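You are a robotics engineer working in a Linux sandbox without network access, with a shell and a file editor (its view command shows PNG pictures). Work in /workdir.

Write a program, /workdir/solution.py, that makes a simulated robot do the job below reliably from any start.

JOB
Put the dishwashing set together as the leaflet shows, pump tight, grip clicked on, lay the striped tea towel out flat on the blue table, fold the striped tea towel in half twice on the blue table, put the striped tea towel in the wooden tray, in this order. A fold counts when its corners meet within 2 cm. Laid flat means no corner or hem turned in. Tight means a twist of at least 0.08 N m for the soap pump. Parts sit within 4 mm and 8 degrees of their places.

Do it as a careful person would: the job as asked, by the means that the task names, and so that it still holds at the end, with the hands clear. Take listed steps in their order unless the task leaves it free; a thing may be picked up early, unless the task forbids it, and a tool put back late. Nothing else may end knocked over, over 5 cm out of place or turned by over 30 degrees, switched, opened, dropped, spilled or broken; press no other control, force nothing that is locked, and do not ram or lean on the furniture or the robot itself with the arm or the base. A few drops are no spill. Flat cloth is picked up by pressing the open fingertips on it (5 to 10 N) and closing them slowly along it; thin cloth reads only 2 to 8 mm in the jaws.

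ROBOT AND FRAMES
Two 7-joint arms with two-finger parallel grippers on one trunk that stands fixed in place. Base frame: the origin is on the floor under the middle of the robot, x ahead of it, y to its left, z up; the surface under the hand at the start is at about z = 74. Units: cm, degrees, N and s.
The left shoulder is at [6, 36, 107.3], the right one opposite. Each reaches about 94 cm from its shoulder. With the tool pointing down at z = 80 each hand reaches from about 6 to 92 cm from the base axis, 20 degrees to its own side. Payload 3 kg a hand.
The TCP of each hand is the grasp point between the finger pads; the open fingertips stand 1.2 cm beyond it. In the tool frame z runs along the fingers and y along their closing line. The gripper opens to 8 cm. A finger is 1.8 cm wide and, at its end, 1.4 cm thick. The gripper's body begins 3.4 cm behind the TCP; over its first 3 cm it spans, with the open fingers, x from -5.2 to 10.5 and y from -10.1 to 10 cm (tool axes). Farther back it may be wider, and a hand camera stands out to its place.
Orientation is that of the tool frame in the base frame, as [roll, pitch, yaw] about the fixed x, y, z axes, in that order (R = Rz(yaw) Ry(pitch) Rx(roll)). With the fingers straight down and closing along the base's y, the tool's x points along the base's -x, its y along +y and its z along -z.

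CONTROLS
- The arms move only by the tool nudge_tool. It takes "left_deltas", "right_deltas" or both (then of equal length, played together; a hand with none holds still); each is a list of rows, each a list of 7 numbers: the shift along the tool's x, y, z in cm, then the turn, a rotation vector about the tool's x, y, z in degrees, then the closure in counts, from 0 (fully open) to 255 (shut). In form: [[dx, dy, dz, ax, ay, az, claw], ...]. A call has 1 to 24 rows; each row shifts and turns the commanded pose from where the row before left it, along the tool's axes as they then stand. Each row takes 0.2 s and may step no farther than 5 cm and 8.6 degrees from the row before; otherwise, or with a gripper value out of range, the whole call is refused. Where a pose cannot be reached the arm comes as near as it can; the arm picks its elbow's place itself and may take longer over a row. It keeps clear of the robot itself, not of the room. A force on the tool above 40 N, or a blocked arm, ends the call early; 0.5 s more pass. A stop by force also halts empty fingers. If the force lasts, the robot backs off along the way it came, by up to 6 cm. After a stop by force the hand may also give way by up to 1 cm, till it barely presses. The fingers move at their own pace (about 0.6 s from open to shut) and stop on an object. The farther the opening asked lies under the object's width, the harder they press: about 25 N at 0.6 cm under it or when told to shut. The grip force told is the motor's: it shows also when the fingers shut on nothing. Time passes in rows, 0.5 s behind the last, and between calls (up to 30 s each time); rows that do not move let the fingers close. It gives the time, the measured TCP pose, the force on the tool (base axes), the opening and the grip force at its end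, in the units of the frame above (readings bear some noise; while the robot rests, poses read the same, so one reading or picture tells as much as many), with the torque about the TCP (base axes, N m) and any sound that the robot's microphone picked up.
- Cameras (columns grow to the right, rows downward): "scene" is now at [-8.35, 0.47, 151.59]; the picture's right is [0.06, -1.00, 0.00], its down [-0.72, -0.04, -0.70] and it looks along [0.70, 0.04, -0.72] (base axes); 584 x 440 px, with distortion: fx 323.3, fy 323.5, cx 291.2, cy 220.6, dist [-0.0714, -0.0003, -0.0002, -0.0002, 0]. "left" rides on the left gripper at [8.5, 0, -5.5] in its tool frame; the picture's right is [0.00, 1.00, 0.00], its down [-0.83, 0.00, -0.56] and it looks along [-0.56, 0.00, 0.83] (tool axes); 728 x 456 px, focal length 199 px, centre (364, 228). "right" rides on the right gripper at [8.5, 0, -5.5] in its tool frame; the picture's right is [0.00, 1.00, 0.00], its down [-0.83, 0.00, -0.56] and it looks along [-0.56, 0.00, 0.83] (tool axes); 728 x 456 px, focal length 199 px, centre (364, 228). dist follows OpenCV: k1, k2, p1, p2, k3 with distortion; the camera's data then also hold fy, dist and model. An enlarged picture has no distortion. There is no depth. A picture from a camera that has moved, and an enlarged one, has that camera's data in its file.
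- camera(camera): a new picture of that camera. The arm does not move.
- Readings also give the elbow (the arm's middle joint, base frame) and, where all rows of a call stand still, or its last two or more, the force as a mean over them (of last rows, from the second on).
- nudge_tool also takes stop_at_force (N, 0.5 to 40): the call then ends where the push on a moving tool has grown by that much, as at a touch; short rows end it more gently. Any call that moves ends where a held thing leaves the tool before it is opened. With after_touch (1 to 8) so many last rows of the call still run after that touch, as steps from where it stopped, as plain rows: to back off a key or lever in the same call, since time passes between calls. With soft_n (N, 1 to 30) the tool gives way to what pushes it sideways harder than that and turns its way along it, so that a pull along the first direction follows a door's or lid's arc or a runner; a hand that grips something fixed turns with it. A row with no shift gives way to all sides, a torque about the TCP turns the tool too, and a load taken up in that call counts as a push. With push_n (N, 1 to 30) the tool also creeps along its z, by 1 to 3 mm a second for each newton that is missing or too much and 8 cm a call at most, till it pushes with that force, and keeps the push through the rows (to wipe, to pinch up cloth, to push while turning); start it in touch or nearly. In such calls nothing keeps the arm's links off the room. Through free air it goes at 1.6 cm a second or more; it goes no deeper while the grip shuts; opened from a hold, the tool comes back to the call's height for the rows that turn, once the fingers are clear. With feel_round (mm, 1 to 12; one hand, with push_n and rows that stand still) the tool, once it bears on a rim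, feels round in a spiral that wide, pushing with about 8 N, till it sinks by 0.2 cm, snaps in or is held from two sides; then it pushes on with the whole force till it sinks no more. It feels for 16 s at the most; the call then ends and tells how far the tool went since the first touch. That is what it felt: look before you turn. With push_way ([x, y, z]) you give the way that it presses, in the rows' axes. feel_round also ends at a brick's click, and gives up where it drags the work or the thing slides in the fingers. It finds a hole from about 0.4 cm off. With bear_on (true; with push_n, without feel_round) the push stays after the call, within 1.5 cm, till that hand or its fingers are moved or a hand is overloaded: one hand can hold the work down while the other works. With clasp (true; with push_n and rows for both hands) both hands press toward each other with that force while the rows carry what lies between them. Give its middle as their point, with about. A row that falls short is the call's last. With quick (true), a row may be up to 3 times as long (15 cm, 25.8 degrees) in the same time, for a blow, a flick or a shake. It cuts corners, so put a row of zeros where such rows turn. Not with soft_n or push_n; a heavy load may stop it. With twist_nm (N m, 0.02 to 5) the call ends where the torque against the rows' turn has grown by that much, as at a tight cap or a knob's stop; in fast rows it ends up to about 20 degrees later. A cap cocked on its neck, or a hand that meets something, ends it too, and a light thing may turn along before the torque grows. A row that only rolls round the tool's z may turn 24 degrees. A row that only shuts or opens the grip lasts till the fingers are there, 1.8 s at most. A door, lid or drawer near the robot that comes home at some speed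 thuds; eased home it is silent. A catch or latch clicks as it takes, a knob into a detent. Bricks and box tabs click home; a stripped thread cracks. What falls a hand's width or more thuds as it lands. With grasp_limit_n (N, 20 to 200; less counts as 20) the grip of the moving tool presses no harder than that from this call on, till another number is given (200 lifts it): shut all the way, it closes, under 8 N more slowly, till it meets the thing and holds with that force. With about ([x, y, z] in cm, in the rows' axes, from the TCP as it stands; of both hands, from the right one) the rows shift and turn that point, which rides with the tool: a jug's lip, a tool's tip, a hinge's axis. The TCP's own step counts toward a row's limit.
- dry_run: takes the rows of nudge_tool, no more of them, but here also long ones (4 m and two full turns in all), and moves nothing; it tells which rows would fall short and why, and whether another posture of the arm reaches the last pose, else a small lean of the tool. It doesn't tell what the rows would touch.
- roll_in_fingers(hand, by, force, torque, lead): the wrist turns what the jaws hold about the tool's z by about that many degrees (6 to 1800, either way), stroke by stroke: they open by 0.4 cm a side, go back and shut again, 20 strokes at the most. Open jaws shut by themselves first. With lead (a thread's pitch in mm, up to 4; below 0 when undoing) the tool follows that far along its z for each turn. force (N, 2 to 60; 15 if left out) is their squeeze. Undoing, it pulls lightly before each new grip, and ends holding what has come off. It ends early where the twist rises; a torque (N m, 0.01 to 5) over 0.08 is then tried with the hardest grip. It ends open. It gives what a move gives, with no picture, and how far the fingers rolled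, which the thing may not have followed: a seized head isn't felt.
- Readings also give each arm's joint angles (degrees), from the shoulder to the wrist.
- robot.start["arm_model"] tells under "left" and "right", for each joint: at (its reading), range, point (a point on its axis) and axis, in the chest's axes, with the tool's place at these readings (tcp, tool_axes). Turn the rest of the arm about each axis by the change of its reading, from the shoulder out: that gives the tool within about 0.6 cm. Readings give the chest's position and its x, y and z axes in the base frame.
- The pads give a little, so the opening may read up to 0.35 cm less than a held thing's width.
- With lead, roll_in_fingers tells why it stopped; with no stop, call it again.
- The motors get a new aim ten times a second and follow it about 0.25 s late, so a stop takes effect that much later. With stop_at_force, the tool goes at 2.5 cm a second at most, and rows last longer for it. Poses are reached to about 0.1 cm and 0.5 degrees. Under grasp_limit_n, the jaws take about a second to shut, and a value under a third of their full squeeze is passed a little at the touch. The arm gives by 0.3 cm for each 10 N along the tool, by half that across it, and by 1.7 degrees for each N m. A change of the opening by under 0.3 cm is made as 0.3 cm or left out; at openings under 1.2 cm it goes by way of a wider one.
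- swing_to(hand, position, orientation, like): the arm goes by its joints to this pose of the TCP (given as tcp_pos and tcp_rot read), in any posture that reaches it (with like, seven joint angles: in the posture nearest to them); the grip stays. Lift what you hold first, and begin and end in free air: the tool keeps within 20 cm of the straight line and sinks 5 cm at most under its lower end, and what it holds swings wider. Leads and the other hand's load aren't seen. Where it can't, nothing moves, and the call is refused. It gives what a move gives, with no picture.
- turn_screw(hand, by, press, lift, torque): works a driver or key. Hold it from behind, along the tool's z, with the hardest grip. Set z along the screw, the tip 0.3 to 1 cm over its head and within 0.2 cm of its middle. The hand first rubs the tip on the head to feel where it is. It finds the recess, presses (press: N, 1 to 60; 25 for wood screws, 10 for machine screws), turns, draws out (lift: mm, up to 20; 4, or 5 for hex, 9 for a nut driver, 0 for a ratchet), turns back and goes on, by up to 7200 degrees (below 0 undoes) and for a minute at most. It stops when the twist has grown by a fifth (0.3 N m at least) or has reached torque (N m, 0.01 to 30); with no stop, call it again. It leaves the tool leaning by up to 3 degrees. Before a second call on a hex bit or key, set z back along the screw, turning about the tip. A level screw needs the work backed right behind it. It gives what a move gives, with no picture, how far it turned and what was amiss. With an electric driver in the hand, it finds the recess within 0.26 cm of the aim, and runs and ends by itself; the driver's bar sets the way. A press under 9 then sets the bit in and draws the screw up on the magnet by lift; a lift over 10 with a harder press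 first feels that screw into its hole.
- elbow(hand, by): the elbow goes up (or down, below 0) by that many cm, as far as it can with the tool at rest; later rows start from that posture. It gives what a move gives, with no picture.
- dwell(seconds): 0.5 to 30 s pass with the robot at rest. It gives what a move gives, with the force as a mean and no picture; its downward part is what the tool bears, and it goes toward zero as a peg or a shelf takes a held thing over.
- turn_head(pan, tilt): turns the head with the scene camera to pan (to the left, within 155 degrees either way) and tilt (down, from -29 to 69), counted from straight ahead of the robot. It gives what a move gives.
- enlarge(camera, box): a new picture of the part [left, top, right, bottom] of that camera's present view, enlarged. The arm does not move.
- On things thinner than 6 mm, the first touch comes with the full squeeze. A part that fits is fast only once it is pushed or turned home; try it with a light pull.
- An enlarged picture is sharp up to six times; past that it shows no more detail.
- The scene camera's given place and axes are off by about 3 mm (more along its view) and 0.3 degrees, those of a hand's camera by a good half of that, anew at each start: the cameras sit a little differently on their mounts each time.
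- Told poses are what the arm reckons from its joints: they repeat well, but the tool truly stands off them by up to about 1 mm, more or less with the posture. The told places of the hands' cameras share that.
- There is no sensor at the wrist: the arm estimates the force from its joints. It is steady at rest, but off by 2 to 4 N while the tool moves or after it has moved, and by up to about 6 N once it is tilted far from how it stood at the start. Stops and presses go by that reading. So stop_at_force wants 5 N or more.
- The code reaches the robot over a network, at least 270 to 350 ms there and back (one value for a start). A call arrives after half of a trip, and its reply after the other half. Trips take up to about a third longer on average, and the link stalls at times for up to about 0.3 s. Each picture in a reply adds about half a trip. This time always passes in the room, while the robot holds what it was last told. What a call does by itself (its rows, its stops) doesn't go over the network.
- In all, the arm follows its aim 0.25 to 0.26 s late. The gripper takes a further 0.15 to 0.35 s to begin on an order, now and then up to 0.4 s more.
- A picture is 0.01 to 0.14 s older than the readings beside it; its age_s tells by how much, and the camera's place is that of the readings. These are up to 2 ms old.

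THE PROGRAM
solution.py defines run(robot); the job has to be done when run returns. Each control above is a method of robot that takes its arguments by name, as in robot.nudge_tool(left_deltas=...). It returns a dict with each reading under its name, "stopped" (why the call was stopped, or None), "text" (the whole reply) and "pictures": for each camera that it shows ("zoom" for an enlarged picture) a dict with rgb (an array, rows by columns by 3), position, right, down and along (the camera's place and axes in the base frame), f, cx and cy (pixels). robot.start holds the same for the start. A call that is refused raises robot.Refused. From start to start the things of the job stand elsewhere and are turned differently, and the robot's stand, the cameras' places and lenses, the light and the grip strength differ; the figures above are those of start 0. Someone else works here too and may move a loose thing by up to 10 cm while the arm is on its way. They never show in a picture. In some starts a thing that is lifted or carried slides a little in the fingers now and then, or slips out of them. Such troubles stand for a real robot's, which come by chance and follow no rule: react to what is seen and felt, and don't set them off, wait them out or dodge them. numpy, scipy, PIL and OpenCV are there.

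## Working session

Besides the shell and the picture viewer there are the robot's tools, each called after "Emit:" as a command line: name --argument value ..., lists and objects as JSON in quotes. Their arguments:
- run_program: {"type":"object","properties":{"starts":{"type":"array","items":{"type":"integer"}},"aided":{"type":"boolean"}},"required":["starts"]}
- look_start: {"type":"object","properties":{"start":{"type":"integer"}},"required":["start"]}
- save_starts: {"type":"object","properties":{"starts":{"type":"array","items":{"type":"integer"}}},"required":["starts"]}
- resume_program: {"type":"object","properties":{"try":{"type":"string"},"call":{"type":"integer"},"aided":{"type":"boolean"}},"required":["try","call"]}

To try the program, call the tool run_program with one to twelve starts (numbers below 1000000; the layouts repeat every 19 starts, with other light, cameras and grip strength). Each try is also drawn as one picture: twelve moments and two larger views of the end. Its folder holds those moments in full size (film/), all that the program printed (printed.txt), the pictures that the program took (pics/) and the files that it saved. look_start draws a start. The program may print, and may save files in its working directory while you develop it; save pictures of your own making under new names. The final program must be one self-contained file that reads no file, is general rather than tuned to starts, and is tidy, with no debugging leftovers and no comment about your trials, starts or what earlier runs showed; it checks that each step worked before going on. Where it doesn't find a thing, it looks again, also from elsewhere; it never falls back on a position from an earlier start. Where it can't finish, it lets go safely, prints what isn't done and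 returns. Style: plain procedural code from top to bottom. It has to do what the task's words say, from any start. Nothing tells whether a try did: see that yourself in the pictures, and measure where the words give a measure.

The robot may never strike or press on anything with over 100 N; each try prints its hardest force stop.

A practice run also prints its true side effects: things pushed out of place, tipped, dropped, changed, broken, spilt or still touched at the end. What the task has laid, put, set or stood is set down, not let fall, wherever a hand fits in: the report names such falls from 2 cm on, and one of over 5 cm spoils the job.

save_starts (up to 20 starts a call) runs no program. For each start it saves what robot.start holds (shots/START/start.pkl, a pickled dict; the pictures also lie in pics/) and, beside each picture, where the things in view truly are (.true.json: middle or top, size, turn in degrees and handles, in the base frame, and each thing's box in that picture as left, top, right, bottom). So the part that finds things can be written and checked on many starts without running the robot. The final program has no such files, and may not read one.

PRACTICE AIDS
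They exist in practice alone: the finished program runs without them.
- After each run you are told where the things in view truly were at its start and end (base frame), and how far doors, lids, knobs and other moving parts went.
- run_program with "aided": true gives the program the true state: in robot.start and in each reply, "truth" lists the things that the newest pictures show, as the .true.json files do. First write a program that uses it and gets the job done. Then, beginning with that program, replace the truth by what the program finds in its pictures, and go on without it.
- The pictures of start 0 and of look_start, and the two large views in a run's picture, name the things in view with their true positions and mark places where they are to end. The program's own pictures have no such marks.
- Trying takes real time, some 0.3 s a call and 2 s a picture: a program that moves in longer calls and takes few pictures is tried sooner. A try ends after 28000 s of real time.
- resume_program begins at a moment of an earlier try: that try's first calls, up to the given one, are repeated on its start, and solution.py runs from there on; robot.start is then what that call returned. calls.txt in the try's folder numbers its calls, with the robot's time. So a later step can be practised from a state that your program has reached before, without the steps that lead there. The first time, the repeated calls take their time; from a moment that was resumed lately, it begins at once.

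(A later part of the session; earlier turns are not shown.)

```bash
cd /workdir && cat src/e_plan.py src/f_atowel.py src/f_look.py src/g_take.py
```

```text
# ---------------------------------------------------------------- keeping clear of things

# Boxes in the tool frame, each (lowest corner, highest corner).
HAND_BOXES = [((-1.7, -10.2, -5.0), (1.7, 10.2, -3.4)), ((-2.4, -10.2, -8.0), (2.4, 10.2, -5.0)),
              ((-3.2, -10.2, -11.5), (3.2, 10.2, -8.0)), ((-5.2, -1.7, -8.9), (0.0, 1.7, -4.3)),
              ((7.2, -1.5, -8.7), (11.0, 1.5, -4.5)), ((0.0, -1.5, -11.5), (9.0, 1.5, -6.4)),
              ((-4.6, -4.6, -16.0), (4.6, 4.6, -11.5)), ((-6.0, -6.0, -27.0), (6.0, 6.0, -16.0))]
FINGER_STEPS = [(-0.3, 1.2, 1.5), (-1.8, -0.3, 2.0), (-3.4, -1.8, 2.6)]
CORNERS = np.array([[x, y, z] for x in (0, 1) for y in (0, 1) for z in (0, 1)])
world = {"things": {}, "table": None, "towel": np.zeros((0, 3)), "seated": []}


def finger_boxes(narrowest, widest):
    """The room that the fingers take up between two openings."""
    return [((-0.9, min(inner, outer), back), (0.9, max(inner, outer), front))
            for back, front, thickness in FINGER_STEPS
            for inner, outer in np.outer([-1, 1], [narrowest / 2, widest / 2 + thickness])]


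def obstacles(*but):
    things = [apply(frame, MODELS[name]["points"]) for name, frame in world["things"].items() if name not in but]
    return np.concatenate([world["towel"], *things])


def clearance(pose, boxes, points):
    """The least gap between the boxes at this tool pose and the points, up to 3 cm."""
    low, high = np.moveaxis(np.array(boxes, float), 1, 0)
    local = apply(inverse(pose), points)
    local = local[((local > low.min(0) - 3) & (local < high.max(0) + 3)).all(1)]
    beyond = np.maximum(low[:, None] - local, local - high[:, None])
    return (np.linalg.norm(np.maximum(beyond, 0), axis=-1) + np.minimum(beyond.max(-1), 0)).min(initial=3.0)


def height_over_table(pose, boxes):
    low, high = np.moveaxis(np.array(boxes, float), 1, 0)
    return apply(pose, low[:, None] + CORNERS * (high - low)[:, None])[..., 2].min() - TABLE


def room_at(pose, fingers, points, own=np.zeros((0, 3))):
    """The least gap round the hand at a pose and on its way in. Only the fingers may touch the own points."""
    gaps = [height_over_table(pose, HAND_BOXES), height_over_table(pose, fingers) + 0.8,
            clearance(pose, HAND_BOXES, own) + 0.8]
    for back in (0, 2.5, 5, 7.5):
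        if min(gaps) > 0:
            gaps.append(clearance(pose @ shift(z=-back), HAND_BOXES + fingers, points))
    return min(gaps)


def way_over(hand, start, goal, boxes, points):
    """Stops from start to goal that lead up, across and down, no higher than is needed to pass the points."""
    best = None
    for height in min(start[2, 3], goal[2, 3]) + np.arange(0, 24, 2.0):
        up, down = (raised(pose, max(height - pose[2, 3], 0)) for pose in (start, goal))
        gap = min(min(clearance(pose, boxes, points), height_over_table(pose, boxes), arm_stretch(hand, pose) - 20.5)
                  for pose in between(hand, up, down, 2.0))
        if best is None or gap > best[0] + 0.2:
            best = gap, [up, down, goal]
        if gap > 1.5:
            break
    return best[1]


def travel(hand, goal, load=(), but=()):
    """Takes the hand, and the load's boxes, over everything to the goal."""
    boxes = HAND_BOXES + finger_boxes(opening(hand), max(opening(hand), 8 - state["claw"][hand] * 8 / 255)) + list(load)
    stopped = move(hand, *way_over(hand, tool(hand), goal, boxes, obstacles(*but)))
    if stopped:
        raise Setback(f"the {hand} hand was stopped on its way: {stopped}")
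    if np.linalg.norm(tool(hand)[:3, 3] - goal[:3, 3]) > 1.5:
        raise Setback(f"the {hand} hand fell short")


def towel_heap(view):
    """Points over the crumpled towel, for the hands to keep clear of."""
    grid = floor_grid(*world["table"], 1.0)
    yellow = sample(likeness(view, "yellow"), project(view, grid + [0, 0, 2]), cv2.BORDER_CONSTANT) > 0.5
    labels, count = ndimage.label(ndimage.binary_dilation(yellow, iterations=2))
    heap = labels == 1 + np.bincount(labels[yellow], minlength=count + 2)[1:].argmax()
    depth = ndimage.distance_transform_edt(heap)[heap]
    return np.concatenate([grid[heap] + np.outer(share * np.minimum(depth * 1.5, 7), [0, 0, 1]) for share in (0.5, 1)])


# ---------------------------------------------------------------- looking

PARTS = ["stand", "pink pad", "blue pad", "bottle", "cake", "brush head", "brush grip", "insert", "cup", "pump"]
PARKED = {"left": pointing_down([30, 62, 112]), "right": pointing_down([30, -58, 112])}
FOUND, CONFIRMED = 0.3, 0.21
HAND_SHOWS_FROM_ROW = 386
lenses = {}


def learn_lenses():
    """Notes each camera's lens, and how it sits on its carrier."""
    for camera, picture in state["reading"]["pictures"].items():
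        frame = shift(*picture["position"])
        frame[:3, :3] = np.transpose([picture["right"], picture["down"], picture["along"]])
        lenses[camera] = dict(mount=frame if camera == "scene" else inverse(tool(camera)) @ frame, error=np.zeros(3),
                              f=picture["f"], cx=picture["cx"], cy=picture["cy"], size=picture["rgb"].shape[1::-1])


def look(camera, centre=None, radius=None):
    """An enlarged view of a ball round the centre; without one, of all that the camera sees."""
    lens = lenses[camera]
    carrier = np.eye(4) if camera == "scene" else tool(camera)
    size = np.array(lens["size"])
    room = size if camera == "scene" else size * [1, HAND_SHOWS_FROM_ROW / size[1]]
    middle, half = room / 2, size / 2 * room[1] / size[1]
    if centre is not None:
        x, y, depth = apply(inverse(carrier @ lens["mount"]), centre)
        depth = max(depth, 2.0)
        half = size / size[1] * np.clip(lens["f"] * radius * np.linalg.norm([x, y, depth]) / depth ** 2, size[1] / 12, half[1])
        middle = np.clip([lens["cx"] + lens["f"] * x / depth, lens["cy"] + lens["f"] * y / depth], half, room - half)
    picture = state["robot"].enlarge(camera=camera, box=[int(edge) for edge in np.r_[middle - half, middle + half]])
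    blockers = [] if camera == "scene" else [(hand_model(opening(camera)), carrier)]
    view = as_view(picture["pictures"]["zoom"], blockers, lens.get("table_blueness"))
    lens.setdefault("table_blueness", view["table_blueness"])
    view.update(axes=carrier[:3, :3], position=view["position"] + carrier[:3, :3] @ lens["error"])
    return view


def middle_of(name, frame=None):
    points = MODELS[name]["points"]
    return apply(world["things"][name] if frame is None else frame, (points.min(0) + points.max(0)) / 2)


def radius_of(name):
    return np.linalg.norm(np.ptp(MODELS[name]["points"], axis=0)) / 2


def bodies(*but):
    return [(MODELS[name], frame) for name, frame in world["things"].items() if name not in but]


def set_place(name, frame):
    """Notes a thing's place. What sits in the organizer goes with it."""
    for part in world["seated"] if name == "organizer" else []:
        world["things"][part] = frame @ inverse(world["things"][name]) @ world["things"][part]
    world["things"][name] = frame


def park(*hands):
    for hand in hands:
        here = tool(hand)
        move(hand, raised(here, max(100 - here[2, 3], 0)), PARKED[hand])


def overhead(hand, x, y, height=30.0):
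    """A pose from which the hand's camera looks straight down on the place, or as nearly as the arm reaches."""
    offset = np.array([x + 7, y]) - SHOULDERS[hand]
    return pointing_down([*SHOULDERS[hand] + unit(offset) * min(np.linalg.norm(offset), 70), TABLE + height], tilt=17)


def look_down(hand, x, y, height=30.0, load=(), but=()):
    travel(hand, overhead(hand, x, y, height), load, but)
    return look(hand, [x, y, TABLE], 0.72 * (height + 8))


def find(views, name, area, rests=None):
    """Searches the area for the thing and notes where it is. Gives whether it was found."""
    (front, back), (right, left) = world["table"]
    area = np.clip(area[0], front + 1, back), np.clip(area[1], right, left - 1)
    matches = [search(views, name, rests or RESTS[name], area, bodies(name))]
    if name == "pump" and "stand" in world["things"]:
        hanging = world["things"]["stand"] @ shift(z=8.5)
        matches += [judge(views, name, hanging @ turn(z=yaw), table_ways(FULL_TURN), bodies(name)) for yaw in FULL_TURN]
    score, frame = max(matches, key=lambda match: match[0])
    note("find", name, score, frame)
    found = score > FOUND and middle_of(name, frame)[0] > front
    if found:
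        set_place(name, frame)
    return found


def around(point, reach):
    return (point[0] - reach, point[0] + reach), (point[1] - reach, point[1] + reach)


def look_for(name, load=(), but=()):
    """Finds a thing that is not where it was, and may have fallen over: first round there, then all over the table."""
    (front, _), (_, left) = world["table"]
    places = [(front + depth, left - width) for width in (15, 40, 65) for depth in (12, 30)]
    if name in world["things"]:
        x, y, _ = middle_of(name)
        places = [(x, y), (x + 5, y - 8), (x - 3, y + 8)] + sorted(places, key=lambda place: np.hypot(place[0] - x, place[1] - y))
    rests = RESTS[name] + [(FALLEN_OVER[name], FULL_TURN)] if name in FALLEN_OVER else None
    for place in places:
        if find([look_down("left", *place, 26, load, but)], name, around(place, 20), rests):
            return
    raise Setback(f"the {name} was not found")


def calibrate():
    """Sees the organizer from several sides, which tells where it is and how far the left camera sits off its mount."""
    equations, seen, views = [np.c_[np.zeros((3, 2)), np.eye(3) / 20]], [np.zeros(3)], []
    for yaw, offset in ((-75, 2), (0, -6), (0, 3), (75, 2)):
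        centre = middle_of("organizer")
        travel("left", pointing_down(centre + [0, 0, 16], yaw) @ shift(x=offset))
        views.append(look("left", centre, 12.5))
        sight = unit(centre - views[-1]["position"])
        ways = table_ways(range(0, 360, 6)) + [[*0.5 * sight, 0, 0, 0]]
        score, frame = max((judge(views[-1:], "organizer", world["things"]["organizer"], ways, bodies("organizer"),
                                  (spread, 0.6, 0.3, 0.1)) for spread in (1.0, 1.5, 2.0)), key=lambda match: match[0])
        if score < FOUND:
            return False
        weights = np.eye(3) - 0.6 * np.outer(sight, sight)
        equations.append(weights @ np.c_[np.eye(3)[:, :2], -views[-1]["axes"]])
        seen.append(weights @ (apply(frame, [0, 0, 3]) - [0, 0, TABLE + 3]))
    solution, misfit = np.linalg.lstsq(np.concatenate(equations), np.concatenate(seen), rcond=None)[:2]
    note("calibrate", solution, misfit)
    if misfit[0] > 0.05:
        return False
    lenses["left"]["error"] += solution[2:]
    for view in views:
        view["position"] += view["axes"] @ solution[2:]
    frame[:3, 3] = *solution[:2], TABLE
    world["things"]["organizer"] = fit(views, MODELS["organizer"], frame, ways[:3], bodies("organizer"), (0.3, 0.1))[0]
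    world["things"]["leaflet"] = fit(views, MODELS["leaflet"], world["things"]["leaflet"], ways[:3], bodies("leaflet"), (2, 1, 0.3))[0]
    return True


def survey():
    """Finds the table and everything on it."""
    learn_lenses()
    play({hand: between(hand, tool(hand), PARKED[hand], count=24) for hand in PARKED})
    scene = look("scene")
    world["table"] = (front, back), (right, left) = table_area(scene)
    world["things"]["leaflet"] = find_leaflet(scene, world["table"])
    find([scene], "tray", world["table"])
    views = [look_down("left", front + 19, left - width) for width in (22, 58)]
    world["towel"] = towel_heap(views[1])
    area = (front, front + 44), (left - 88, left)
    found = find(views, "organizer", area)
    for attempt in range(4):
        if attempt or not found:
            look_for("organizer")
        if calibrate():
            break
    else:
        raise Setback("the organizer could not be measured")
    for view in views:
        view["position"] += view["axes"] @ lenses["left"]["error"]
    for name in [name for name in PARTS if not find(views, name, area)]:
        look_for(name)


# ---------------------------------------------------------------- taking and carrying parts (left hand)

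ANY_YAW = range(0, 360, 10)
STAND_OFF = 7.0

# A way to hold a part: the heights of the grasp point in its frame, its width there, the tool's yaws and tilts in
# its frame, and how far it gives in the fingers.
Hold = namedtuple("Hold", "part heights width yaws tilts gives", defaults=[0.5])
SLIGHT, SLANTED, SIDEWAYS = (0, 15, -15, 30, -30), (-36, -42, -50, -58), (90, -90, 75, -75, 105, -105, 120, -120)
STANDING_HOLDS = {hold.part: hold for hold in [
    Hold("insert", (3.7, 4.6), 0.3, (0, 180), SLIGHT, 0.2),
    Hold("pink pad", (4.0, 4.6, 5.2), 6.4, (90, 270), SLIGHT, 4.0),
    Hold("blue pad", (4.0, 4.6, 5.2), 6.4, (90, 270), SLIGHT, 4.0),
    Hold("bottle", (7.3,), 4.8, ANY_YAW, SLIGHT),
    Hold("pump", (1.95,), 3.6, ANY_YAW, (0,)),
    Hold("cup", (3.1,), 5.2, ANY_YAW, (0, 12, -12)),
    Hold("cake", (1.95,), 4.2, ANY_YAW, (0, 12, -12)),
    Hold("brush head", (3.3,), 4.0, ANY_YAW, (0, 15, -15)),
    Hold("brush grip", (2.9,), 3.6, ANY_YAW, (0, 15, -15))]}
LYING_HOLDS = {hold.part: hold for hold in [
    Hold("insert", (3.8,), 6.0, (90, 270), (-15, -27, 15, 27)),
    Hold("pink pad", (4.0,), 6.4, (90, 270), SLANTED, 4.0),
    Hold("blue pad", (4.0,), 6.4, (90, 270), SLANTED, 4.0),
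    Hold("bottle", (6.3,), 4.8, ANY_YAW, SLANTED),
    Hold("pump", (1.1,), 3.6, ANY_YAW, (-55, -62, -70, -78, 78, 70)),
    Hold("cup", (3.1,), 5.2, ANY_YAW, SLANTED),
    Hold("brush head", (3.1,), 4.0, ANY_YAW, SLANTED),
    Hold("brush grip", (2.7,), 3.6, ANY_YAW, SLANTED)]}

# Further ways to hold the parts, good enough for moving them to where there is more room.
SPARE_HOLDS = [*(hold._replace(tilts=SLIGHT + (45, -45)) for hold in STANDING_HOLDS.values() if hold.part != "pump"),
               *(hold._replace(tilts=SIDEWAYS) for hold in LYING_HOLDS.values()),
               Hold("pump", (-3.0, -4.5, -6.0), 0.46, ANY_YAW, SIDEWAYS + (135, -135), 0.3),
               *(Hold(pad, (4.3, 5.2), 2.5, (0, 180), SLIGHT, 2.0) for pad in ("pink pad", "blue pad"))]


def gape(hold, margin):
    return min(hold.width + 2 * margin, 8.0)


def own_points(names):
    return np.concatenate([np.zeros((0, 3))] + [apply(world["things"][name], MODELS[name]["points"]) for name in names])


def grasp_kinds(hold):
    """The tool's poses in the part's frame. Those of one kind differ only by a turn that leaves the part alike."""
    return [[pointing_down([0, 0, height], yaw, tilt) for yaw in hold.yaws] for tilt in hold.tilts for height in hold.heights]


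def spares_spout(hold, grasp):
    points = MODELS["pump"]["points"]
    return hold.part != "pump" or clearance(grasp, finger_boxes(hold.width, gape(hold, 0.8)), points[points[:, 2] > 3]) > 0.25


def roomy(poses, hold, margin, touched):
    """The tool poses that leave room round the hand, best first, each (merit, pose). The fingers may meet the touched things."""
    fingers = finger_boxes(hold.width, gape(hold, margin))
    points, own, rated = obstacles(hold.part, *touched), own_points(touched), []
    for pose in poses:
        twist = abs(wrist_turn("left", pose))
        stretch = min(arm_stretch("left", pose), arm_stretch("left", pose @ shift(z=-STAND_OFF)))
        if twist < 140 and stretch > 22.5 and pose[2, 2] < -0.15:
            room = room_at(pose, fingers, points, own)
            if room > 0.25:
                rated.append((min(room, 1.3) - twist / 400 - 2 * abs(pose[2, 1]) - pose[2, 2] / 2 - max(27 - stretch, 0) / 6, pose))
    return sorted(rated, key=lambda option: -option[0])


def ways_to_take(hold, grasps, frame):
    return roomy([frame @ grasp for grasp in grasps if spares_spout(hold, grasp)], hold, 0.8, [])


def first_in_reach(rated):
    """The best of the rated poses that the arm can get to, or None."""
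    for _, pose in rated[:8]:
        above = pose @ shift(z=-STAND_OFF)
        if within_reach("left", [raised(above, max(tool("left")[2, 3] - above[2, 3], 0)), above, pose]):
            return pose
    return None


def plan_carry(hold, frame, seat, under):
    """The tool poses for taking the part at the frame and for putting it on the seat, or None."""
    options = []
    for rank, grasps in enumerate(grasp_kinds(hold)):
        takes = ways_to_take(hold, grasps, frame)
        puts = takes and roomy([seat @ grasp for grasp in grasps], hold, 0.4, under)
        if puts:
            options.append((takes[0][0] + puts[0][0] - 0.1 * rank, takes, puts))
            if options[-1][0] > 2.8:
                break
    for merit, takes, puts in sorted(options, key=lambda option: -option[0]):
        take, put = first_in_reach(takes), first_in_reach(puts)
        if take is not None and put is not None:
            note("plan", hold.part, merit, take, put)
            return take, put
    return None


def still_there(name):
    """Looks at a thing from where the left hand is, and notes its place exactly if it is about where it was."""
    view = look("left", middle_of(name), radius_of(name) + 1.5)
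    frame = world["things"][name]
    score, frame = judge([view], name, frame, resting_ways(name, frame), bodies(name), (1.0, 0.5, 0.2, 0.1))
    note("recheck", name, score, frame)
    if score > CONFIRMED:
        set_place(name, frame)
    return score > CONFIRMED


def approach(hold, take):
    """Brings the open hand before the part. Gives the pose for taking it, as seen from there."""
    grasp = inverse(world["things"][hold.part]) @ take
    state["hold"], state["claw"]["left"] = hold, claw_for(gape(hold, 0.8))
    for _ in range(3):
        travel("left", take @ shift(z=-STAND_OFF))
        if not still_there(hold.part):
            break
        planned, take = take, world["things"][hold.part] @ grasp
        if np.linalg.norm(planned[:3, 3] - take[:3, 3]) < 0.6:
            return take
        if not roomy([take], hold, 0.8, []):
            break
    raise Setback(f"the {hold.part} is not where it was")


def holds_something(hand):
    return opening(hand) > 0.1 and state["reading"][hand + "_gripper_force"] > 4


def holds_part():
    return holds_something("left") and -state["hold"].gives < opening("left") - state["hold"].width < 0.3


def grip_part(hold, take):
    """Goes in from the stand-off and shuts the fingers. Notes the part's frame in the tool's."""
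    move("left", take @ shift(z=-STAND_OFF + 1))
    move("left", take, step=0.5, stop_at_force=10)
    if np.linalg.norm(tool("left")[:3, 3] - take[:3, 3]) > 0.45:
        move("left", tool("left") @ shift(z=-STAND_OFF))
        raise Setback(f"the hand did not get to the {hold.part}")
    frame = world["things"][hold.part]
    held = inverse(tool("left")) @ frame
    state.update(taken_at=take, held=shift(y=-apply(held @ inverse(frame), take[:3, 3])[1]) @ held)
    if hold.gives > 1:
        set_fingers("left", max(hold.width - hold.gives, 0), grasp_limit_n=20)
        command("dwell", seconds=2)
    else:
        set_fingers("left", 0, grasp_limit_n=40)
    note("grip", hold.part)
    if not holds_part():
        let_go(0.8)
        raise Setback(f"the fingers did not get hold of the {hold.part}")


def allow_for_slide():
    """Looks whether the held part has slid down in the fingers."""
    name, frame = state["hold"].part, tool("left") @ state["held"]
    view = look("left", middle_of(name, frame), radius_of(name) + 2)
    matches = [judge([view], name, raised(frame, -slide), [[0, 0, 0.2, 0, 0, 0]], [], (0.5, 0.2)) for slide in np.arange(0, 2.1, 0.4)]
    score, seen = max(matches, key=lambda match: match[0])
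    note("held", name, matches[0][0], score, seen[2, 3] - frame[2, 3])
    if score > max(matches[0][0] + 0.1, FOUND):
        state["held"] = inverse(tool("left")) @ seen


def let_go(margin=0.4):
    start = tool("left")
    world["things"][state["hold"].part] = start @ state["held"]
    set_fingers("left", gape(state["hold"], margin))
    move("left", start @ shift(z=-2), step=1.0)
    move("left", start @ shift(z=-STAND_OFF))


def load():
    """The box round the held part, with some room below for a slide."""
    points = apply(state["held"], MODELS[state["hold"].part]["points"])
    points = np.concatenate([points, points - 0.6 * tool("left")[2, :3]])
    return [(points.min(0), points.max(0))]


def carry(goal):
    """Lifts the held part and takes it over everything to the tool pose."""
    name = state["hold"].part
    if move("left", raised(tool("left"), 1.5), step=0.75) or not holds_part():
        raise Setback(f"the {name} slipped in the fingers")
    travel("left", goal, load(), [name])
    if not holds_part():
        raise Setback(f"the {name} slipped in the fingers")


def put_down(pose, height):
    """Lowers the held part from that height over the tool pose till it bears on something, and lets go."""
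    if np.linalg.norm(tool("left")[:2, 3] - pose[:2, 3]) > 1.5:
        travel("left", raised(pose, height), [(low - height / 2, high + height / 2) for low, high in load()], [state["hold"].part])
    move("left", raised(pose, 0.1), step=0.4, stop_at_force=5)
    let_go(0.8)


def free_hand():
    """After a setback: puts back what the fingers still hold or have caught, and notes about where the part is."""
    if state["claw"]["left"] <= claw_for(gape(state["hold"], 0.3)):
        return
    command("dwell", seconds=1.5)
    name, place = state["hold"].part, state["taken_at"] @ state["held"]
    if holds_something("left"):
        put_down(state["taken_at"], 2 if holds_part() else 2 * radius_of(name))
    else:
        place[:2, 3] = tool("left")[:2, 3]
        set_fingers("left", gape(state["hold"], 0.8))
    world["things"][name] = place


def free_spots(name):
    """Places on the table within easy reach of the left hand, the roomiest first."""
    (front, _), (_, left) = world["table"]
    grid = floor_grid((front + 9, front + 34), (left - 85, left - 9), 3.0).reshape(-1, 3)
    room = cKDTree(obstacles()[:, :2]).query(grid[:, :2])[0]
    reach = np.linalg.norm(grid[:, :2] - SHOULDERS["left"], axis=1)
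    order = np.argsort(np.maximum(np.abs(reach - 50) - 8, 0) / 3 - np.minimum(room, 14))
    return grid[order][room[order] > radius_of(name) + 1][:12]


def move_aside(name, suits):
    """Takes a part as it lies and lays it down where there is room, turned so that its new frame suits. Gives whether it could."""
    frame = world["things"][name]
    for hold in [hold for hold in SPARE_HOLDS if hold.part == name]:
        take = first_in_reach(ways_to_take(hold, sum(grasp_kinds(hold), []), frame))
        for spot in [] if take is None else free_spots(name):
            for yaw in sorted(range(-180, 180, 30), key=abs):
                change = shift(*spot[:2]) @ turn(z=yaw) @ shift(*-middle_of(name)[:2])
                if suits(change @ frame) and first_in_reach(roomy([change @ take], hold, 0.8, [])) is not None:
                    note("aside", name, hold.width, fmt(pose_numbers("left", take), 0), fmt(spot, 0), yaw)
                    take = approach(hold, take)
                    grip_part(hold, take)
                    carry(raised(change @ take, 2.5))
                    put_down(change @ take, 2.5)
                    return True
    return False
```

```bash
cd /workdir && cat src/h_set.py src/b_models.py dev/aid.py dev/towel.py dev/mock.py dev/e6.py dev/e11.py
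```

```text
# ---------------------------------------------------------------- the dishwashing set

# Each part's seat in the organizer's frame; the height of the rim that it has to pass; how far over its seat it is
# let go, where the fingers do not fit in with it or it has yet to be screwed down; and the things under it.
Seat = namedtuple("Seat", "place rim over under")
SEATS = {
    "insert": Seat((SQUARE_WELL, 0, WELL_FLOOR), 3.0, 0.0, ["organizer"]),
    "pink pad": Seat((SQUARE_WELL, 1.7, WELL_FLOOR + 0.4), 5.6, 0.0, ["organizer", "insert"]),
    "blue pad": Seat((SQUARE_WELL, -1.7, WELL_FLOOR + 0.4), 6.4, 0.0, ["organizer", "insert"]),
    "bottle": Seat((BOTTLE_WELL, 0, WELL_FLOOR), 3.0, 0.0, ["organizer"]),
    "pump": Seat((BOTTLE_WELL, 0, WELL_FLOOR + 8.45), 18.2, 0.7, ["bottle"]),
    "cup": Seat((CUP_WELL, 0, WELL_FLOOR), 3.0, 0.25, ["organizer"]),
    "cake": Seat((CUP_WELL, 0, WELL_FLOOR + 0.4), 3.9, 1.8, ["organizer", "cup"]),
    "brush head": Seat((CUP_WELL, 0, WELL_FLOOR + 1.6), 3.9, 0.0, ["cup", "cake"]),
    "brush grip": Seat((CUP_WELL, 0, WELL_FLOOR + 5.2), 7.2, 0.0, ["brush head"]),
}
TAKEN_BY = {"pump": "bottle", "cake": "cup", "brush head": "cup", "brush grip": "brush head"}
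TRIES_ROUND_A_RIM = [radius * turn(z=angle)[:2, 0] for radius in (0.28, 0.55) for angle in (0, 180, 60, 240, 120, 300)]
THREAD_PITCH, THREAD_TURNS = 0.3, 2


def seat_of(name):
    """Where the part belongs: in line with the part that takes it, which has some play in the organizer."""
    seat = world["things"]["organizer"] @ shift(*SEATS[name].place)
    if name in TAKEN_BY:
        seat[:2, 3] = world["things"][TAKEN_BY[name]][:2, 3]
    return seat


def hold_for(name, frame):
    return STANDING_HOLDS[name] if frame[2, 2] > 0.75 else LYING_HOLDS[name]


def plan_seating(name, frame):
    return plan_carry(hold_for(name, frame), frame, raised(seat_of(name), SEATS[name].over), SEATS[name].under)


def over_seat(name, put):
    """The tool pose nearest to put in which the held part is in line with its seat, where it is let go."""
    seat = raised(seat_of(name), SEATS[name].over)
    yaw = heading((inverse(seat) @ put @ state["held"])[:2, 1]) - 90
    return seat @ turn(z=yaw if state["hold"].yaws is ANY_YAW else 180 * round(yaw / 180)) @ inverse(state["held"])


def organizer_stayed(name):
    """Sees from over the seat whether the organizer, or the bottle in it, has stayed. If not, it is found anew."""
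    target = "bottle" if name == "pump" else "organizer"
    frame = world["things"][target]
    view = look("left", middle_of(target), radius_of(target) + 1)
    others = bodies(target, name) + [(MODELS[name], tool("left") @ state["held"])]
    score, frame = judge([view], target, frame, resting_ways(target, frame), others, (0.6, 0.3, 0.1))
    note("target", target, score, frame)
    if score < CONFIRMED:
        look_for("organizer", load(), [name])
    elif score > 1.4 * FOUND:
        set_place(target, frame)
    return score >= CONFIRMED


def press_down(force, rows=3, **options):
    command("nudge_tool", left_deltas=[[0, 0, 0, 0, 0, 0, state["claw"]["left"]]] * rows, push_n=force,
            push_way=(-tool("left")[2, :3]).tolist(), **options)


def lower_on_seat(name, put):
    """Carries the held part over its seat and lowers it, trying again to the sides if it meets a rim. It is still held then."""
    seat = SEATS[name]
    depth = seat.rim - seat.place[2] - seat.over
    slack = np.clip(depth / 2, 0.4, 0.8)
    carry(raised(over_seat(name, put), depth + 3))
    if not organizer_stayed(name):
        carry(raised(over_seat(name, put), depth + 3))
    if name != "pump":
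        allow_for_slide()
    goal = over_seat(name, put)
    move("left", raised(goal, depth + 2.5))
    note("above", name)
    move("left", raised(goal, 0.05), step=0.3, stop_at_force=6)
    for x, y in [] if name == "brush grip" else TRIES_ROUND_A_RIM:
        height = tool("left")[2, 3] - goal[2, 3]
        if height < slack or not holds_part():
            break
        note("feel", name)
        move("left", raised(tool("left"), 0.7), shift(x, y, height + 0.7) @ goal)
        move("left", shift(x, y, 0.05) @ goal, step=0.3, stop_at_force=6)
    note("lowered", name, tool("left")[2, 3] - goal[2, 3])
    if not holds_part():
        raise Setback(f"the {name} slipped in the fingers")
    if not (click_on() if name == "brush grip" else tool("left")[2, 3] - goal[2, 3] < slack):
        move("left", raised(goal, depth + 3), step=1.0)
        raise Setback(f"the {name} did not go into its place")


def click_on():
    """Presses the held grip on to the brush head till it is heard to snap."""
    for options in (dict(force=15, rows=8), dict(force=22, feel_round=4), dict(force=30, rows=8)):
        if "snap" not in state["heard"]:
            press_down(**options)
    return "snap" in state["heard"]


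def seen_on_seat(name):
    """Looks down on the seat. Gives how well the part shows there, upright or leaning, and its frame."""
    seat = seat_of(name) @ turn(z=heading((inverse(seat_of(name)) @ world["things"][name])[:2, 1]) - 90)
    top = max(own_points(["organizer", *world["seated"]])[:, 2].max(), middle_of(name, seat)[2] + 3)
    travel("left", pointing_down([*seat[:2, 3], top + 5], pose_numbers("left", tool("left"))[3]) @ shift(x=-5))
    view = look("left", middle_of(name, seat), radius_of(name) + 2)
    others = bodies(name, "organizer", "cup")
    ways = resting_ways(name, seat) + [[0, 0, 0.2, 0, 0, 0]]
    upright = judge([view], name, seat, ways, others, (0.7, 0.4, 0.2, 0.1))
    ways += [[0, 0, 0.4, 0, 0, 0], [0, 0, 0, 6, 0, 0], [0, 0, 0, 0, 6, 0]]
    leaning = max((judge([view], name, raised(seat, 1) @ turn(x=x, y=y), ways, others, (1.5, 0.8, 0.4, 0.2))
                   for x, y in ((0, 0), (20, 0), (-20, 0), (0, 20), (0, -20))), key=lambda match: match[0])
    note("verify", name, *upright, upright[1][:3, 3] - seat[:3, 3], leaning[0], np.degrees(np.arccos(leaning[1][2, 2])))
    return leaning if leaning[0] > upright[0] + 0.1 else upright


def half_turn_grasp(spout):
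    """The pose, on the pump's collar and clear of the spout, from which the wrist can turn half round."""
    grasps = [pointing_down(world["things"]["pump"][:3, 3] + [0, 0, 1.95], spout + side + skew)
              for side in (0, 180) for skew in (0, -15, 15, -28, 28)]
    return min(grasps, key=lambda grasp: max(abs(wrist_turn("left", grasp) - 90), 40))


def roll(angle, step, **options):
    count = int(np.ceil(abs(angle) / step))
    return command("nudge_tool", left_deltas=[[0, 0, 0, 0, 0, angle / count, state["claw"]["left"]]] * count, **options)


def screw_pump():
    """Turns the pump down, pressing so that the bottle is held by its foot, and on till the spout points to the side."""
    pump = seen_on_seat("pump")[1]
    spout = heading(pump[:2, 1])
    world["things"]["pump"] = shift(*raised(seat_of("pump"), 0.6)[:3, 3]) @ turn(z=spout - 90)
    least = 360 * THREAD_TURNS + 120
    remaining, turned = least + (spout - least - heading(-seat_of("pump")[:2, 1]) - 8) % 360, 0
    state["claw"]["left"] = claw_for(5.6)
    travel("left", raised(half_turn_grasp(spout), 5.5))
    while turned < 360 * (THREAD_TURNS + 4):
        grasp = half_turn_grasp(spout)
        move("left", raised(grasp, 5.5))
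        if move("left", grasp, step=0.5, stop_at_force=10):
            raise Setback("the hand met the pump's spout")
        if not 3.2 < set_fingers("left", 0, grasp_limit_n=60) < 3.9:
            raise Setback("the fingers missed the pump's collar")
        stroke = min(remaining, 180)
        press_down(10)
        roll(stroke, 7.6, push_n=10 if turned + stroke < 360 * THREAD_TURNS - 90 else 20)
        remaining, turned, spout = remaining - stroke, turned + stroke, spout - stroke
        note("turned", turned, fmt(pose_numbers("left", tool("left"))), state["reading"]["left_ft_torque"])
        tight = remaining == 0 and twist_holds()
        remaining = remaining or 352
        grasp = tool("left")
        set_fingers("left", 5.6)
        move("left", raised(grasp, 5.5))
        down = THREAD_PITCH * max(THREAD_TURNS - turned / 360, 0)
        world["things"]["pump"] = shift(*raised(seat_of("pump"), down)[:3, 3]) @ turn(z=spout - 90)
        if tight:
            return
    raise Setback("the pump did not get tight")


def twist_holds():
    """Takes a fresh grip on the collar and tells whether the pump then stands a good twist."""
    set_fingers("left", 4.4)
    set_fingers("left", 0)
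    press_down(25)
    stopped = roll(16, 1.5, push_n=25, twist_nm=0.14)["stopped"]
    note("twist", stopped)
    return "torque" in (stopped or "")


def make_room(name):
    """Moves the part to where the hand can take it properly, or else moves a neighbour out of the way."""
    loose = [part for part in SEATS if part not in world["seated"]]
    for part in sorted(loose, key=lambda part: np.linalg.norm(middle_of(part) - middle_of(name))):
        if move_aside(part, lambda frame: part != name or plan_seating(name, frame) is not None):
            look_for(part)
            return
    raise Setback(f"the hand has no room to take the {name} to its place")


def seat_part(name):
    """Takes one part to its place, makes it fast and checks it."""
    for _ in range(4):
        plan = plan_seating(name, world["things"][name])
        if plan:
            break
        make_room(name)
    else:
        raise Setback(f"the hand has no room to take the {name} to its place")
    hold = hold_for(name, world["things"][name])
    grip_part(hold, approach(hold, plan[0]))
    state["heard"] = ""
    lower_on_seat(name, plan[1])
    let_go(0.8 if name == "pump" else 0.4)
    if name == "pump":
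        screw_pump()
    score, frame = seen_on_seat(name)
    offset = inverse(seat_of(name)) @ frame
    if score < FOUND or np.abs(offset[:2, 3]).max() > 0.6 or offset[2, 3] > 0.8 or offset[2, 2] < 0.97:
        world["things"][name] = frame
        raise Setback(f"the {name} does not sit in its place")
    world["things"][name] = seat_of(name) @ shift(*np.clip(offset[:2, 3], -0.25, 0.25)) @ turn(z=heading(offset[:2, 1]) - 90)
    world["seated"].append(name)
    note("seated", name)


def assemble():
    for name in SEATS:
        for attempt in range(7):
            state["hold"] = STANDING_HOLDS[name]
            try:
                seat_part(name)
                break
            except Setback as setback:
                note("SETBACK", setback)
                free_hand()
                if not still_there(state["hold"].part):
                    look_for(state["hold"].part)
        else:
            raise Setback(f"the {name} could not be put in its place")


BOTTLE_WELL, CUP_WELL, SQUARE_WELL, WELL_FLOOR = -7.7, -1.3, 6.4, 1.0
PAD = model([solid([(0, 3.0, 1.05, 0.1), (0.2, 3.2, 1.25, 0.3), (4.8, 3.2, 1.25, 0.3), (5, 3.0, 1.05, 0.1)])])
MODELS = {
    "organizer": model([solid([(0, 11, 4.2, 1.2), (3, 11, 4.2, 1.2)])],
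                       [ring(3, 2.6, 2.6, 2.6) + [BOTTLE_WELL, 0, 0], ring(3, 2.8, 2.8, 2.8) + [CUP_WELL, 0, 0],
                        ring(3, 3.65, 3.35, 0.02) + [SQUARE_WELL, 0, 0]]),
    "insert": model([box((-3.5, 3.5), (-3.2, 3.2), (0, 0.4)), box((-3.0, 3.0), (-0.15, 0.15), (0.4, 4.6))]),
    "pink pad": PAD,
    "blue pad": PAD,
    "bottle": model([solid([(0, 2.2), (0.2, 2.4), (7.0, 2.4), (7.6, 2.25), (8.2, 1.85)]),
                     solid([(8.2, 1.3), (10.2, 1.3)])], [ring(10.2, 1.15, 1.15, 1.15)]),
    "pump": model([solid([(-7, 0.14), (-6.75, 0.23), (0, 0.23)]), solid([(0, 1.8), (2.1, 1.8)]),
                   solid([(2.1, 0.75), (2.7, 0.75)]), solid([(2.7, 0.4), (4.0, 0.4)]), solid([(4.0, 1.1), (5, 1.1)]),
                   box((-0.38, 0.38), (1.0, 3.6), (4.3, 4.9), 0.1)]),
    "cup": model([solid([(0, 2.35), (0.25, 2.6), (2.9, 2.6)])], [ring(2.9, 2.35, 2.35, 2.35)]),
    "cake": model([solid([(0, 1.9), (0.2, 2.1), (1.2, 2.1)])]),
    "brush head": model([solid([(0, 1.95), (0.2, 2.1), (2.4, 1.75)]), solid([(2.4, 2.0), (3.6, 2.0)]),
                         solid([(3.6, 0.45), (4.35, 0.45), (4.6, 0.25)])]),
    "brush grip": model([solid([(0, 1.2), (1.3, 1.2), (2.15, 1.8), (3.1, 1.8), (3.3, 1.65), (3.55, 1.2), (3.7, 0.5)])]),
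    "stand": model([box((-3.4, 3.4), (-3.6, 3.6), (0, 0.8), 0.4), box((-3.4, 3.4), (-2.1, 2.1), (7.6, 8.5), 0.4),
                    box((-3.1, -2.2), (-1.8, 1.8), (0.8, 7.6)), box((2.2, 3.1), (-1.8, 1.8), (0.8, 7.6))],
                   [ring(8.5, 0.8, 0.8, 0.8)]),
    "tray": model([solid([(0, 14.5, 11, 1.2), (2.2, 14.5, 11, 1.2)])], spacing=1.0),
    "leaflet": model([solid([(0, 0.15, 21, 0.02), (29.7, 0.15, 21, 0.02)], turn(y=27))], spacing=1.0),
    "table": model([box((-30, 30), (-60, 60), (-2.0, 0))], spacing=2.0),
}


def hand_model(width):
    """What the hand's own camera sees of the hand, in the tool frame."""
    fingers = [box((-half, half), sorted([side * width / 2 - side * 0.1, side * (width / 2 + thickness)]), (back, front))
               for side in (-1, 1) for back, front, half, thickness in ((-0.7, 1.25, 1.0, 1.6), (-3.4, -0.7, 1.2, 2.6))]
    return model(fingers + [box((-1.9, 1.9), (-10, 10), (-5, -3.3))], spacing=2.0)


# The mean and the spread of each thing's shades, counted from the table's.
COLOURS = {
    "table": ((-0.05, 0.0, 0.0), (0.3, 0.025, 0.03)),
    "organizer": ((-0.15, 0.015, -0.15), (0.4, 0.03, 0.05)),
    "insert": ((-0.15, 0.115, -0.12), (0.7, 0.03, 0.035)),
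    "pink pad": ((-0.3, 0.52, -0.21), (0.4, 0.11, 0.06)),
    "blue pad": ((-0.5, -0.3, 0.38), (0.4, 0.12, 0.11)),
    "bottle": ((-0.95, 0.43, -0.45), (0.4, 0.16, 0.25)),
    "pump": ((-1.2, 0.09, -0.09), (0.35, 0.06, 0.07)),
    "cup": ((-0.1, 0.135, -0.17), (0.35, 0.035, 0.04)),
    "cake": ((0.05, 0.07, -0.41), (0.35, 0.04, 0.07)),
    "brush head": ((-0.35, 0.3, -0.54), (0.35, 0.08, 0.1)),
    "brush grip": ((-0.75, 0.33, -0.38), (0.3, 0.08, 0.1)),
    "stand": ((-0.4, 0.33, -0.55), (0.45, 0.07, 0.09)),
    "yellow": ((-0.35, 0.37, -1.25), (0.35, 0.06, 0.2)),
    "tray": ((-0.7, 0.37, -0.44), (0.3, 0.07, 0.09)),
}

# The ways in which each thing stands or lies: a rotation, and the headings that look different.
UPRIGHT = np.eye(4)
ROUND, HALF_TURN, FULL_TURN = [0], range(0, 180, 15), range(0, 360, 15)
RESTS = {
    "organizer": [(UPRIGHT, range(0, 360, 6))],
    "insert": [(UPRIGHT, HALF_TURN)],
    "pink pad": [(UPRIGHT, HALF_TURN)],
    "blue pad": [(UPRIGHT, HALF_TURN)],
    "bottle": [(UPRIGHT, ROUND)],
    "pump": [(turn(y=102.3) @ turn(z=roll), FULL_TURN) for roll in (-13.5, 193.5)],
    "cup": [(UPRIGHT, ROUND)],
    "cake": [(UPRIGHT, ROUND)],
    "brush head": [(UPRIGHT, ROUND)],
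    "brush grip": [(UPRIGHT, ROUND)],
    "stand": [(UPRIGHT, HALF_TURN)],
    "tray": [(UPRIGHT, range(0, 180, 6))],
}
FALLEN_OVER = {"insert": turn(x=54), "pink pad": turn(x=90), "blue pad": turn(x=90), "bottle": turn(y=90),
               "cup": turn(y=90), "brush head": turn(y=91.7), "brush grip": turn(y=82)}


NAMES={'stoneware organizer':'organizer','drain insert':'insert','amber soap bottle':'bottle','brush cup':'cup','dish soap cake':'cake','pot brush head':'brush head','pot brush grip':'brush grip','pump stand':'stand'}
def tr(name): return [t for t in state['reading']['truth'] if t['name']==name]
def brief(t): return (t['centre'],t['yaw'],t['tilt'])
def show(tag,h='left'):
    r=state['reading']; n=pose_numbers(h,tool(h))
    print(tag,'t',r['t'],np.round(n,2).tolist(),'F',r[h+'_contact_force'],'T',r[h+'_ft_torque'],'w',r[h+'_grip_width'],r[h+'_gripper_force'],r['stopped'] or '',[l for l in r['text'].split('\n') if 'sound' in l or 'heard' in l or 'felt' in l] or '')
def joints(h='left'): return state['reading'][h+'_joint angles']
def zoom_box(c,P,rad,W,H):
    u,v=project(c,P); z=(np.array(P)-c['position'])@c['along']
    hh=min(max(c['f']*rad/z,H/12),H/2); hw=hh*W/H
    u=np.clip(u,hw,W-hw); v=np.clip(v,hh,H-hh)
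    return [int(b) for b in (u-hw,v-hh,u+hw,v+hh)]
def zoom_hand(h,P,rad):
    T=tool(h); R=T[:3,:3]
    c=dict(position=apply(T,[8.5,0,-5.5]),right=R@[0,1,0],down=R@[-.827,0,-.562],along=R@[-.562,0,.827],f=198.9,cx=364,cy=228)
    return state['robot'].enlarge(camera=h,box=zoom_box(c,P,rad,728,456))['pictures']['zoom']
def zoom_scene(P,rad):
    c={k:np.array(v) for k,v in state['scene'].items() if k in('position','right','down','along','f','cx','cy')}
    return state['robot'].enlarge(camera='scene',box=zoom_box(c,P,rad,584,440))['pictures']['zoom']
def aided_world():
    W=world['things']; W.clear(); pads=[]
    for t in state['reading']['truth']:
        if t['name'] in NAMES: W[NAMES[t['name']]]=shift(*t['centre'][:2],t['foot_top_z'][0])@turn(z=t['yaw'])
        if t['name']=='scouring pad': pads.append(shift(*t['centre'][:2],t['foot_top_z'][0])@turn(z=t['yaw']))
        if t['name']=='leaflet':
            F=shift(*t['centre'][:2],74)@turn(z=t['yaw'])
            world['fixed']=apply(F,[[a,-9.65+s*.4,s] for a in np.arange(-21,21.1,1.) for s in np.arange(0,26.6,1.)])
        if t['name']=='striped tea towel':
            c=np.array(t['corners'])[:,:2]; m=c.mean(0)
            world['towel']=np.array([[*(m+(a+(b-a)*s-m)*k),74+h] for a,b in zip(c,np.roll(c,1,0)) for s in np.linspace(0,1,12) for k,h in ((1,1),(1,3),(.7,5),(.3,7))])
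    if len(pads)==2: W['pink pad'],W['blue pad']=pads
    for t in tr('soap pump'): state['pump']=t
def begin(robot):
    state['robot']=robot; state['reading']=robot.start
    if 'scene' in robot.start.get('pictures',{}): state['scene']=robot.start['pictures']['scene']
    for h in ('left','right'):
        state['claw'][h]=claw_for(opening(h)) if robot.start[h+'_gripper_force']<5 else 255
TRUE={v:k for k,v in NAMES.items()}; TRUE.update({'pink pad':'scouring pad','blue pad':'scouring pad','pump':'soap pump','tray':'wooden tray'})
VERB={'find':0,'recheck':0,'plan':0,'grip':0,'above':0}
def truth_of(name,frame):
    c=middle_of(name,frame); T=[t for t in state['reading'].get('truth',[]) if t['name']==TRUE.get(name) and 'centre' in t]
    return (min(T,key=lambda t:np.linalg.norm(c-t['centre'])),c) if T else (None,c)
def err(name,frame):
    if frame is None: return 'none'
    t,c=truth_of(name,frame)
    if t is None: return '@'+fmt(c)
    e=c-t['centre']; s='e'+fmt(e@tool('left')[:3,:3])
    if name in('organizer','insert','pink pad','blue pad'): s+=' y%.1f'%wrap(heading(frame[:,0])-t['yaw'],360 if name=='organizer' else 180)
    if t['tilt']>1 : s+=' tilt%d/%d'%(t['tilt'],np.degrees(np.arccos(np.clip(frame[2,2],-1,1))))
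    return s
def fmt(a,n=2): return '['+' '.join('%.*f'%(n,x) for x in np.ravel(a))+']'
LOG=open('log.txt','w')
def say(*a):
    LOG.write('%6.1f '%state['reading']['t']+' '.join(str(x) for x in a)+'\n'); LOG.flush()
def sounds():
    r=state['reading']; return {k:v for k,v in r.items() if 'sound' in k or 'heard' in k or 'felt' in k or 'feel' in k} or ''
def note(kind,*a):
    r=state['reading']
    if kind in('find','recheck','target'): say(kind,a[0],'%.2f'%a[1],err(a[0],a[2]))
    elif kind=='calibrate': say(kind,fmt(a[0][2:]),fmt(a[1],3))
    elif kind=='plan': say(kind,a[0],'%.2f'%a[1],*[fmt(pose_numbers('left',p),0) for p in a[2:]])
    elif kind=='verify': say(kind,a[0],'%.2f'%a[1],err(a[0],a[2]),'off',fmt(a[3]),'lean %.2f %.0f'%a[4:])
    elif kind=='grip': say(kind,a[0],opening('left'),r['left_gripper_force'],'q',fmt(joints(),0))
    elif kind=='held':
        name,kept,score,d=a; H=tool('left'); say(kind,name,'w',opening('left'),'kin',err(name,H@state['held']),'%.2f %.2f slide %.2f'%(kept,score,d))
    elif kind in('above','lowered','seated','feel'):
        t,_=truth_of(a[0],world['things'][a[0]] if kind=='seated' else tool('left')@state['held']); o=tr('stoneware organizer'); rel=''
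        if t and o: rel=fmt(apply(inverse(shift(*o[0]['centre'][:2],74)@turn(z=o[0]['yaw'])),t['centre']))+' yaw %d tilt %d'%(t['yaw']-o[0]['yaw'],t['tilt'])
        say(kind,a[0],*['%.2f'%x for x in a[1:]],rel,'F',r['left_contact_force'],(r['stopped'] or '')[:50])
    else: say(kind,*a)
_command=command
def command(name,**k):
    r=_command(name,**k)
    extra=[l for l in r.get('text','').split('\n') if any(w in l for w in('sound','heard','click','thud','crack','left the','short'))]
    if extra or (r.get('stopped') and 'stop_at_force' not in k): say('   !',name,(r.get('stopped') or '')[:130],[e[:150] for e in extra if not e.startswith('stopped')])
    return r
import time
def tow():
    t=tr('striped tea towel')
    return (' '.join(fmt(c,1) for c in t[0]['own_corners'])+' open %s top %s'%(t[0]['lies_open'],t[0]['top_z'])) if t else ''
NCH=[0]
def drawchart(view,ch,tips,half=(22,34),s=8):
    P=cloth_points(ch); c=(P.min(0)+P.max(0))/2
    G=floor_grid((c[0]-half[0],c[0]+half[0]),(c[1]-half[1],c[1]+half[1]),1/s)[::-1,::-1][:2*half[0]*s,:2*half[1]*s]+[0,0,.2]
    im=sample(view['rgb'][:,:,::-1].copy(),project(view,G),cv2.BORDER_CONSTANT)
    px=lambda p:(int((c[1]-p[1]+half[1])*s),int((c[0]-p[0]+half[0])*s))
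    for p in rim_points(ch)[::2]: cv2.circle(im,px(p),0,(255,0,0),-1)
    for t in tips:
        if t.score<.25: cv2.circle(im,px(t.place),3,(120,0,120),-1); continue
        col=(0,0,255) if t.score>CORNER_LIKE else (120,0,120)
        cv2.line(im,px(t.place),px(t.place+4*t.long),col,2); cv2.line(im,px(t.place),px(t.place+2*t.short),col,1)
        cv2.putText(im,'%d%s'%(100*t.score,'WY'[t.yellow]),px(t.place),0,.55,(0,0,0),2,cv2.LINE_AA)
    for t in tr('striped tea towel'):
        for k,q in enumerate(t['own_corners']): cv2.putText(im,str(k),(px(q)[0]-5,px(q)[1]+5),0,.55,(0,255,0),2)
    cv2.putText(im,'#%d t%d'%(NCH[0],state['reading']['t']),(3,16),0,.55,(255,255,255),1)
    cv2.imwrite('chart%02d.jpg'%NCH[0],im); NCH[0]+=1
_note=note
def note(kind,*a):
    if kind=='chart':
        say('chart #%d'%NCH[0],'area %.2f'%(a[1].cloth.sum()*CELL**2/LENGTH/WIDTH),tow()); drawchart(*a[:3])
    elif kind=='span': say(kind,'%.1f'%a[0],state['reading']['left_contact_force'],state['reading']['right_contact_force'],tow())
    else: _note(kind,*a)
def true_world(T):
    t=[t.get('centre') or t['top'] for t in T if t['name'] in('tray','wooden tray')][0]; W=world['things']; W.clear()
    world['table']=(t[0]-20.1,t[0]+39.9),(t[1]-23,t[1]+97); W['tray']=shift(t[0],t[1],74)
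    for t in T:
        if t['name']=='leaflet': W['leaflet']=shift(*t['centre'][:2],74)@turn(z=t['yaw']+90)@shift(x=-9.65)
        if t['name']=='pump stand': W['stand']=shift(*t['centre'][:2],74)@turn(z=t['yaw'])
def fresh_lenses():
    P={c:state['robot'].camera(camera=c) for c in('scene','left','right')}
    state['reading']=dict(state['reading'],pictures={c:P[c]['pictures'][c] for c in P}); learn_lenses()
    return [t for c in P for t in P[c]['truth']]
def clear_table():
    """dev only: throws the parts off to the left"""
    play({hand: between(hand, tool(hand), PARKED[hand], count=24) for hand in PARKED})
    T=state['robot'].camera(camera='scene')['truth']; true_world(T); ty=world['things']['tray'][1,3]; f=world['table'][0][0]
    L=[t for t in T if t['name'] in TRUE.values() and t['name'] not in('wooden tray','pump stand') and (t['centre'][1]-ty<68 or 'organ' in t['name'])]
    for t in sorted(L,key=lambda t:-t['centre'][2]):
        c=np.array(t['centre']); yaw=t['yaw']; z=max(2*c[2]-74-1.8,75.5)
        if 'organ' in t['name']: c[:2]+=2.1*turn(z=yaw)[:2,0]; yaw+=90; z=76.6
        if 'pad' in t['name']: z=78
        if 'pump' in t['name']: z=76
        yaw=wrap(yaw+45,180)-45
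        state['claw']['left']=claw_for(4 if 'organ' in t['name'] else 7.5)
        move('left',reaching('left',np.r_[c[:2],96],yaw),reaching('left',np.r_[c[:2],z],yaw)); set_fingers('left',0)
        move('left',reaching('left',np.r_[c[:2],96],yaw),reaching('left',np.array([max(f-8,22),ty+112,96]),-20)); set_fingers('left',8)
# kinematic mock: python dev/mock.py LAYOUT
import sys,pickle,numpy as np,os
sys.path.insert(0,'/workdir')
from tools import truth
os.chdir('/tmp'); g={}; exec(compile(open('/workdir/solution.py').read(),'solution.py','exec'),g)
R=g['Rotation']; s=int(sys.argv[1]); st=pickle.load(open(f'/workdir/shots/{s}/start.pkl','rb'))
class Robot:
    Refused=ValueError
    def __init__(s): s.start=st; s.r=dict(st); s.r['truth']=truth(int(sys.argv[1])); s.r['text']=''; s.r['stopped']=None
    def nudge_tool(s,left_deltas=None,right_deltas=None,**k):
        r=dict(s.r)
        for h,rows in(('left',left_deltas),('right',right_deltas)):
            if not rows: continue
            assert len(rows)<=24
            F=g['shift'](*r[h+'_tcp_pos']); F[:3,:3]=R.from_euler('xyz',r[h+'_tcp_rot'],degrees=True).as_matrix()
            for w in rows:
                assert np.linalg.norm(w[:3])<=5.001 and (np.linalg.norm(w[3:6])<=8.6 or abs(w[3])+abs(w[4])==0),w
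                F=F@g['shift'](*w[:3])@g['turn'](*w[3:6])
                a,t=g['arm_stretch'](h,F),g['wrist_turn'](h,F)
                if not 20.5<a<71 or abs(t)>150: print('  out',h,F[:3,3].round(),'stretch %.0f twist %.0f'%(a,t))
                if 'stop_at_force' in k and left_deltas and right_deltas and np.linalg.norm(w[:3])>0 and w is rows[len(rows)//3]: break
            r[h+'_tcp_pos']=F[:3,3].tolist(); r[h+'_tcp_rot']=R.from_matrix(F[:3,:3]).as_euler('xyz',degrees=True).tolist()
            r[h+'_grip_width']=max(8*(1-w[6]/255),.3); r[h+'_gripper_force']=20*(w[6]==255)
        r['t']+=.2*len(left_deltas or right_deltas)+.8; s.r=r; return r
    def dwell(s,**k): return s.r
    def dry_run(s,**k): return ''
    def camera(s,camera): return s.r
    def enlarge(s,camera,box): return dict(pictures={'zoom':st['pictures']['right']})
def chart_of(view,height=0):
    (f,b),(r,l)=g['world']['table']; G=g['floor_grid']((f,b),(r,l),.2)[...,:2]-g['spot'](2,3)[:2]
    c=(G>0).all(-1)&(G<[30,45]).all(-1); return g['Chart'](np.array([f,r]),c,c&(G[...,0]%3.75<1.5))
g['chart_of']=chart_of
g['say']=lambda *a:print(*a)
g['drawchart']=lambda *a:0
g['run'](Robot())
def run(robot):
    begin(robot)
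    try:
        survey(); assemble()
    except Setback as e: say('GAVE UP',e)
    look('left',middle_of('organizer'),14)
    park('left'); look('scene',middle_of('organizer'),14)
def run(robot):
    begin(robot); learn_lenses(); clear_table()
    for k in range(3):
        try:
            open_out()
            stand_back('left'); chart,tips=see_towel('right')
            if chart.cloth.sum()*CELL**2>.95*LENGTH*WIDTH: break
        except Setback as e:
            say('SETBACK',e)
            if holding: release(*holding)
```

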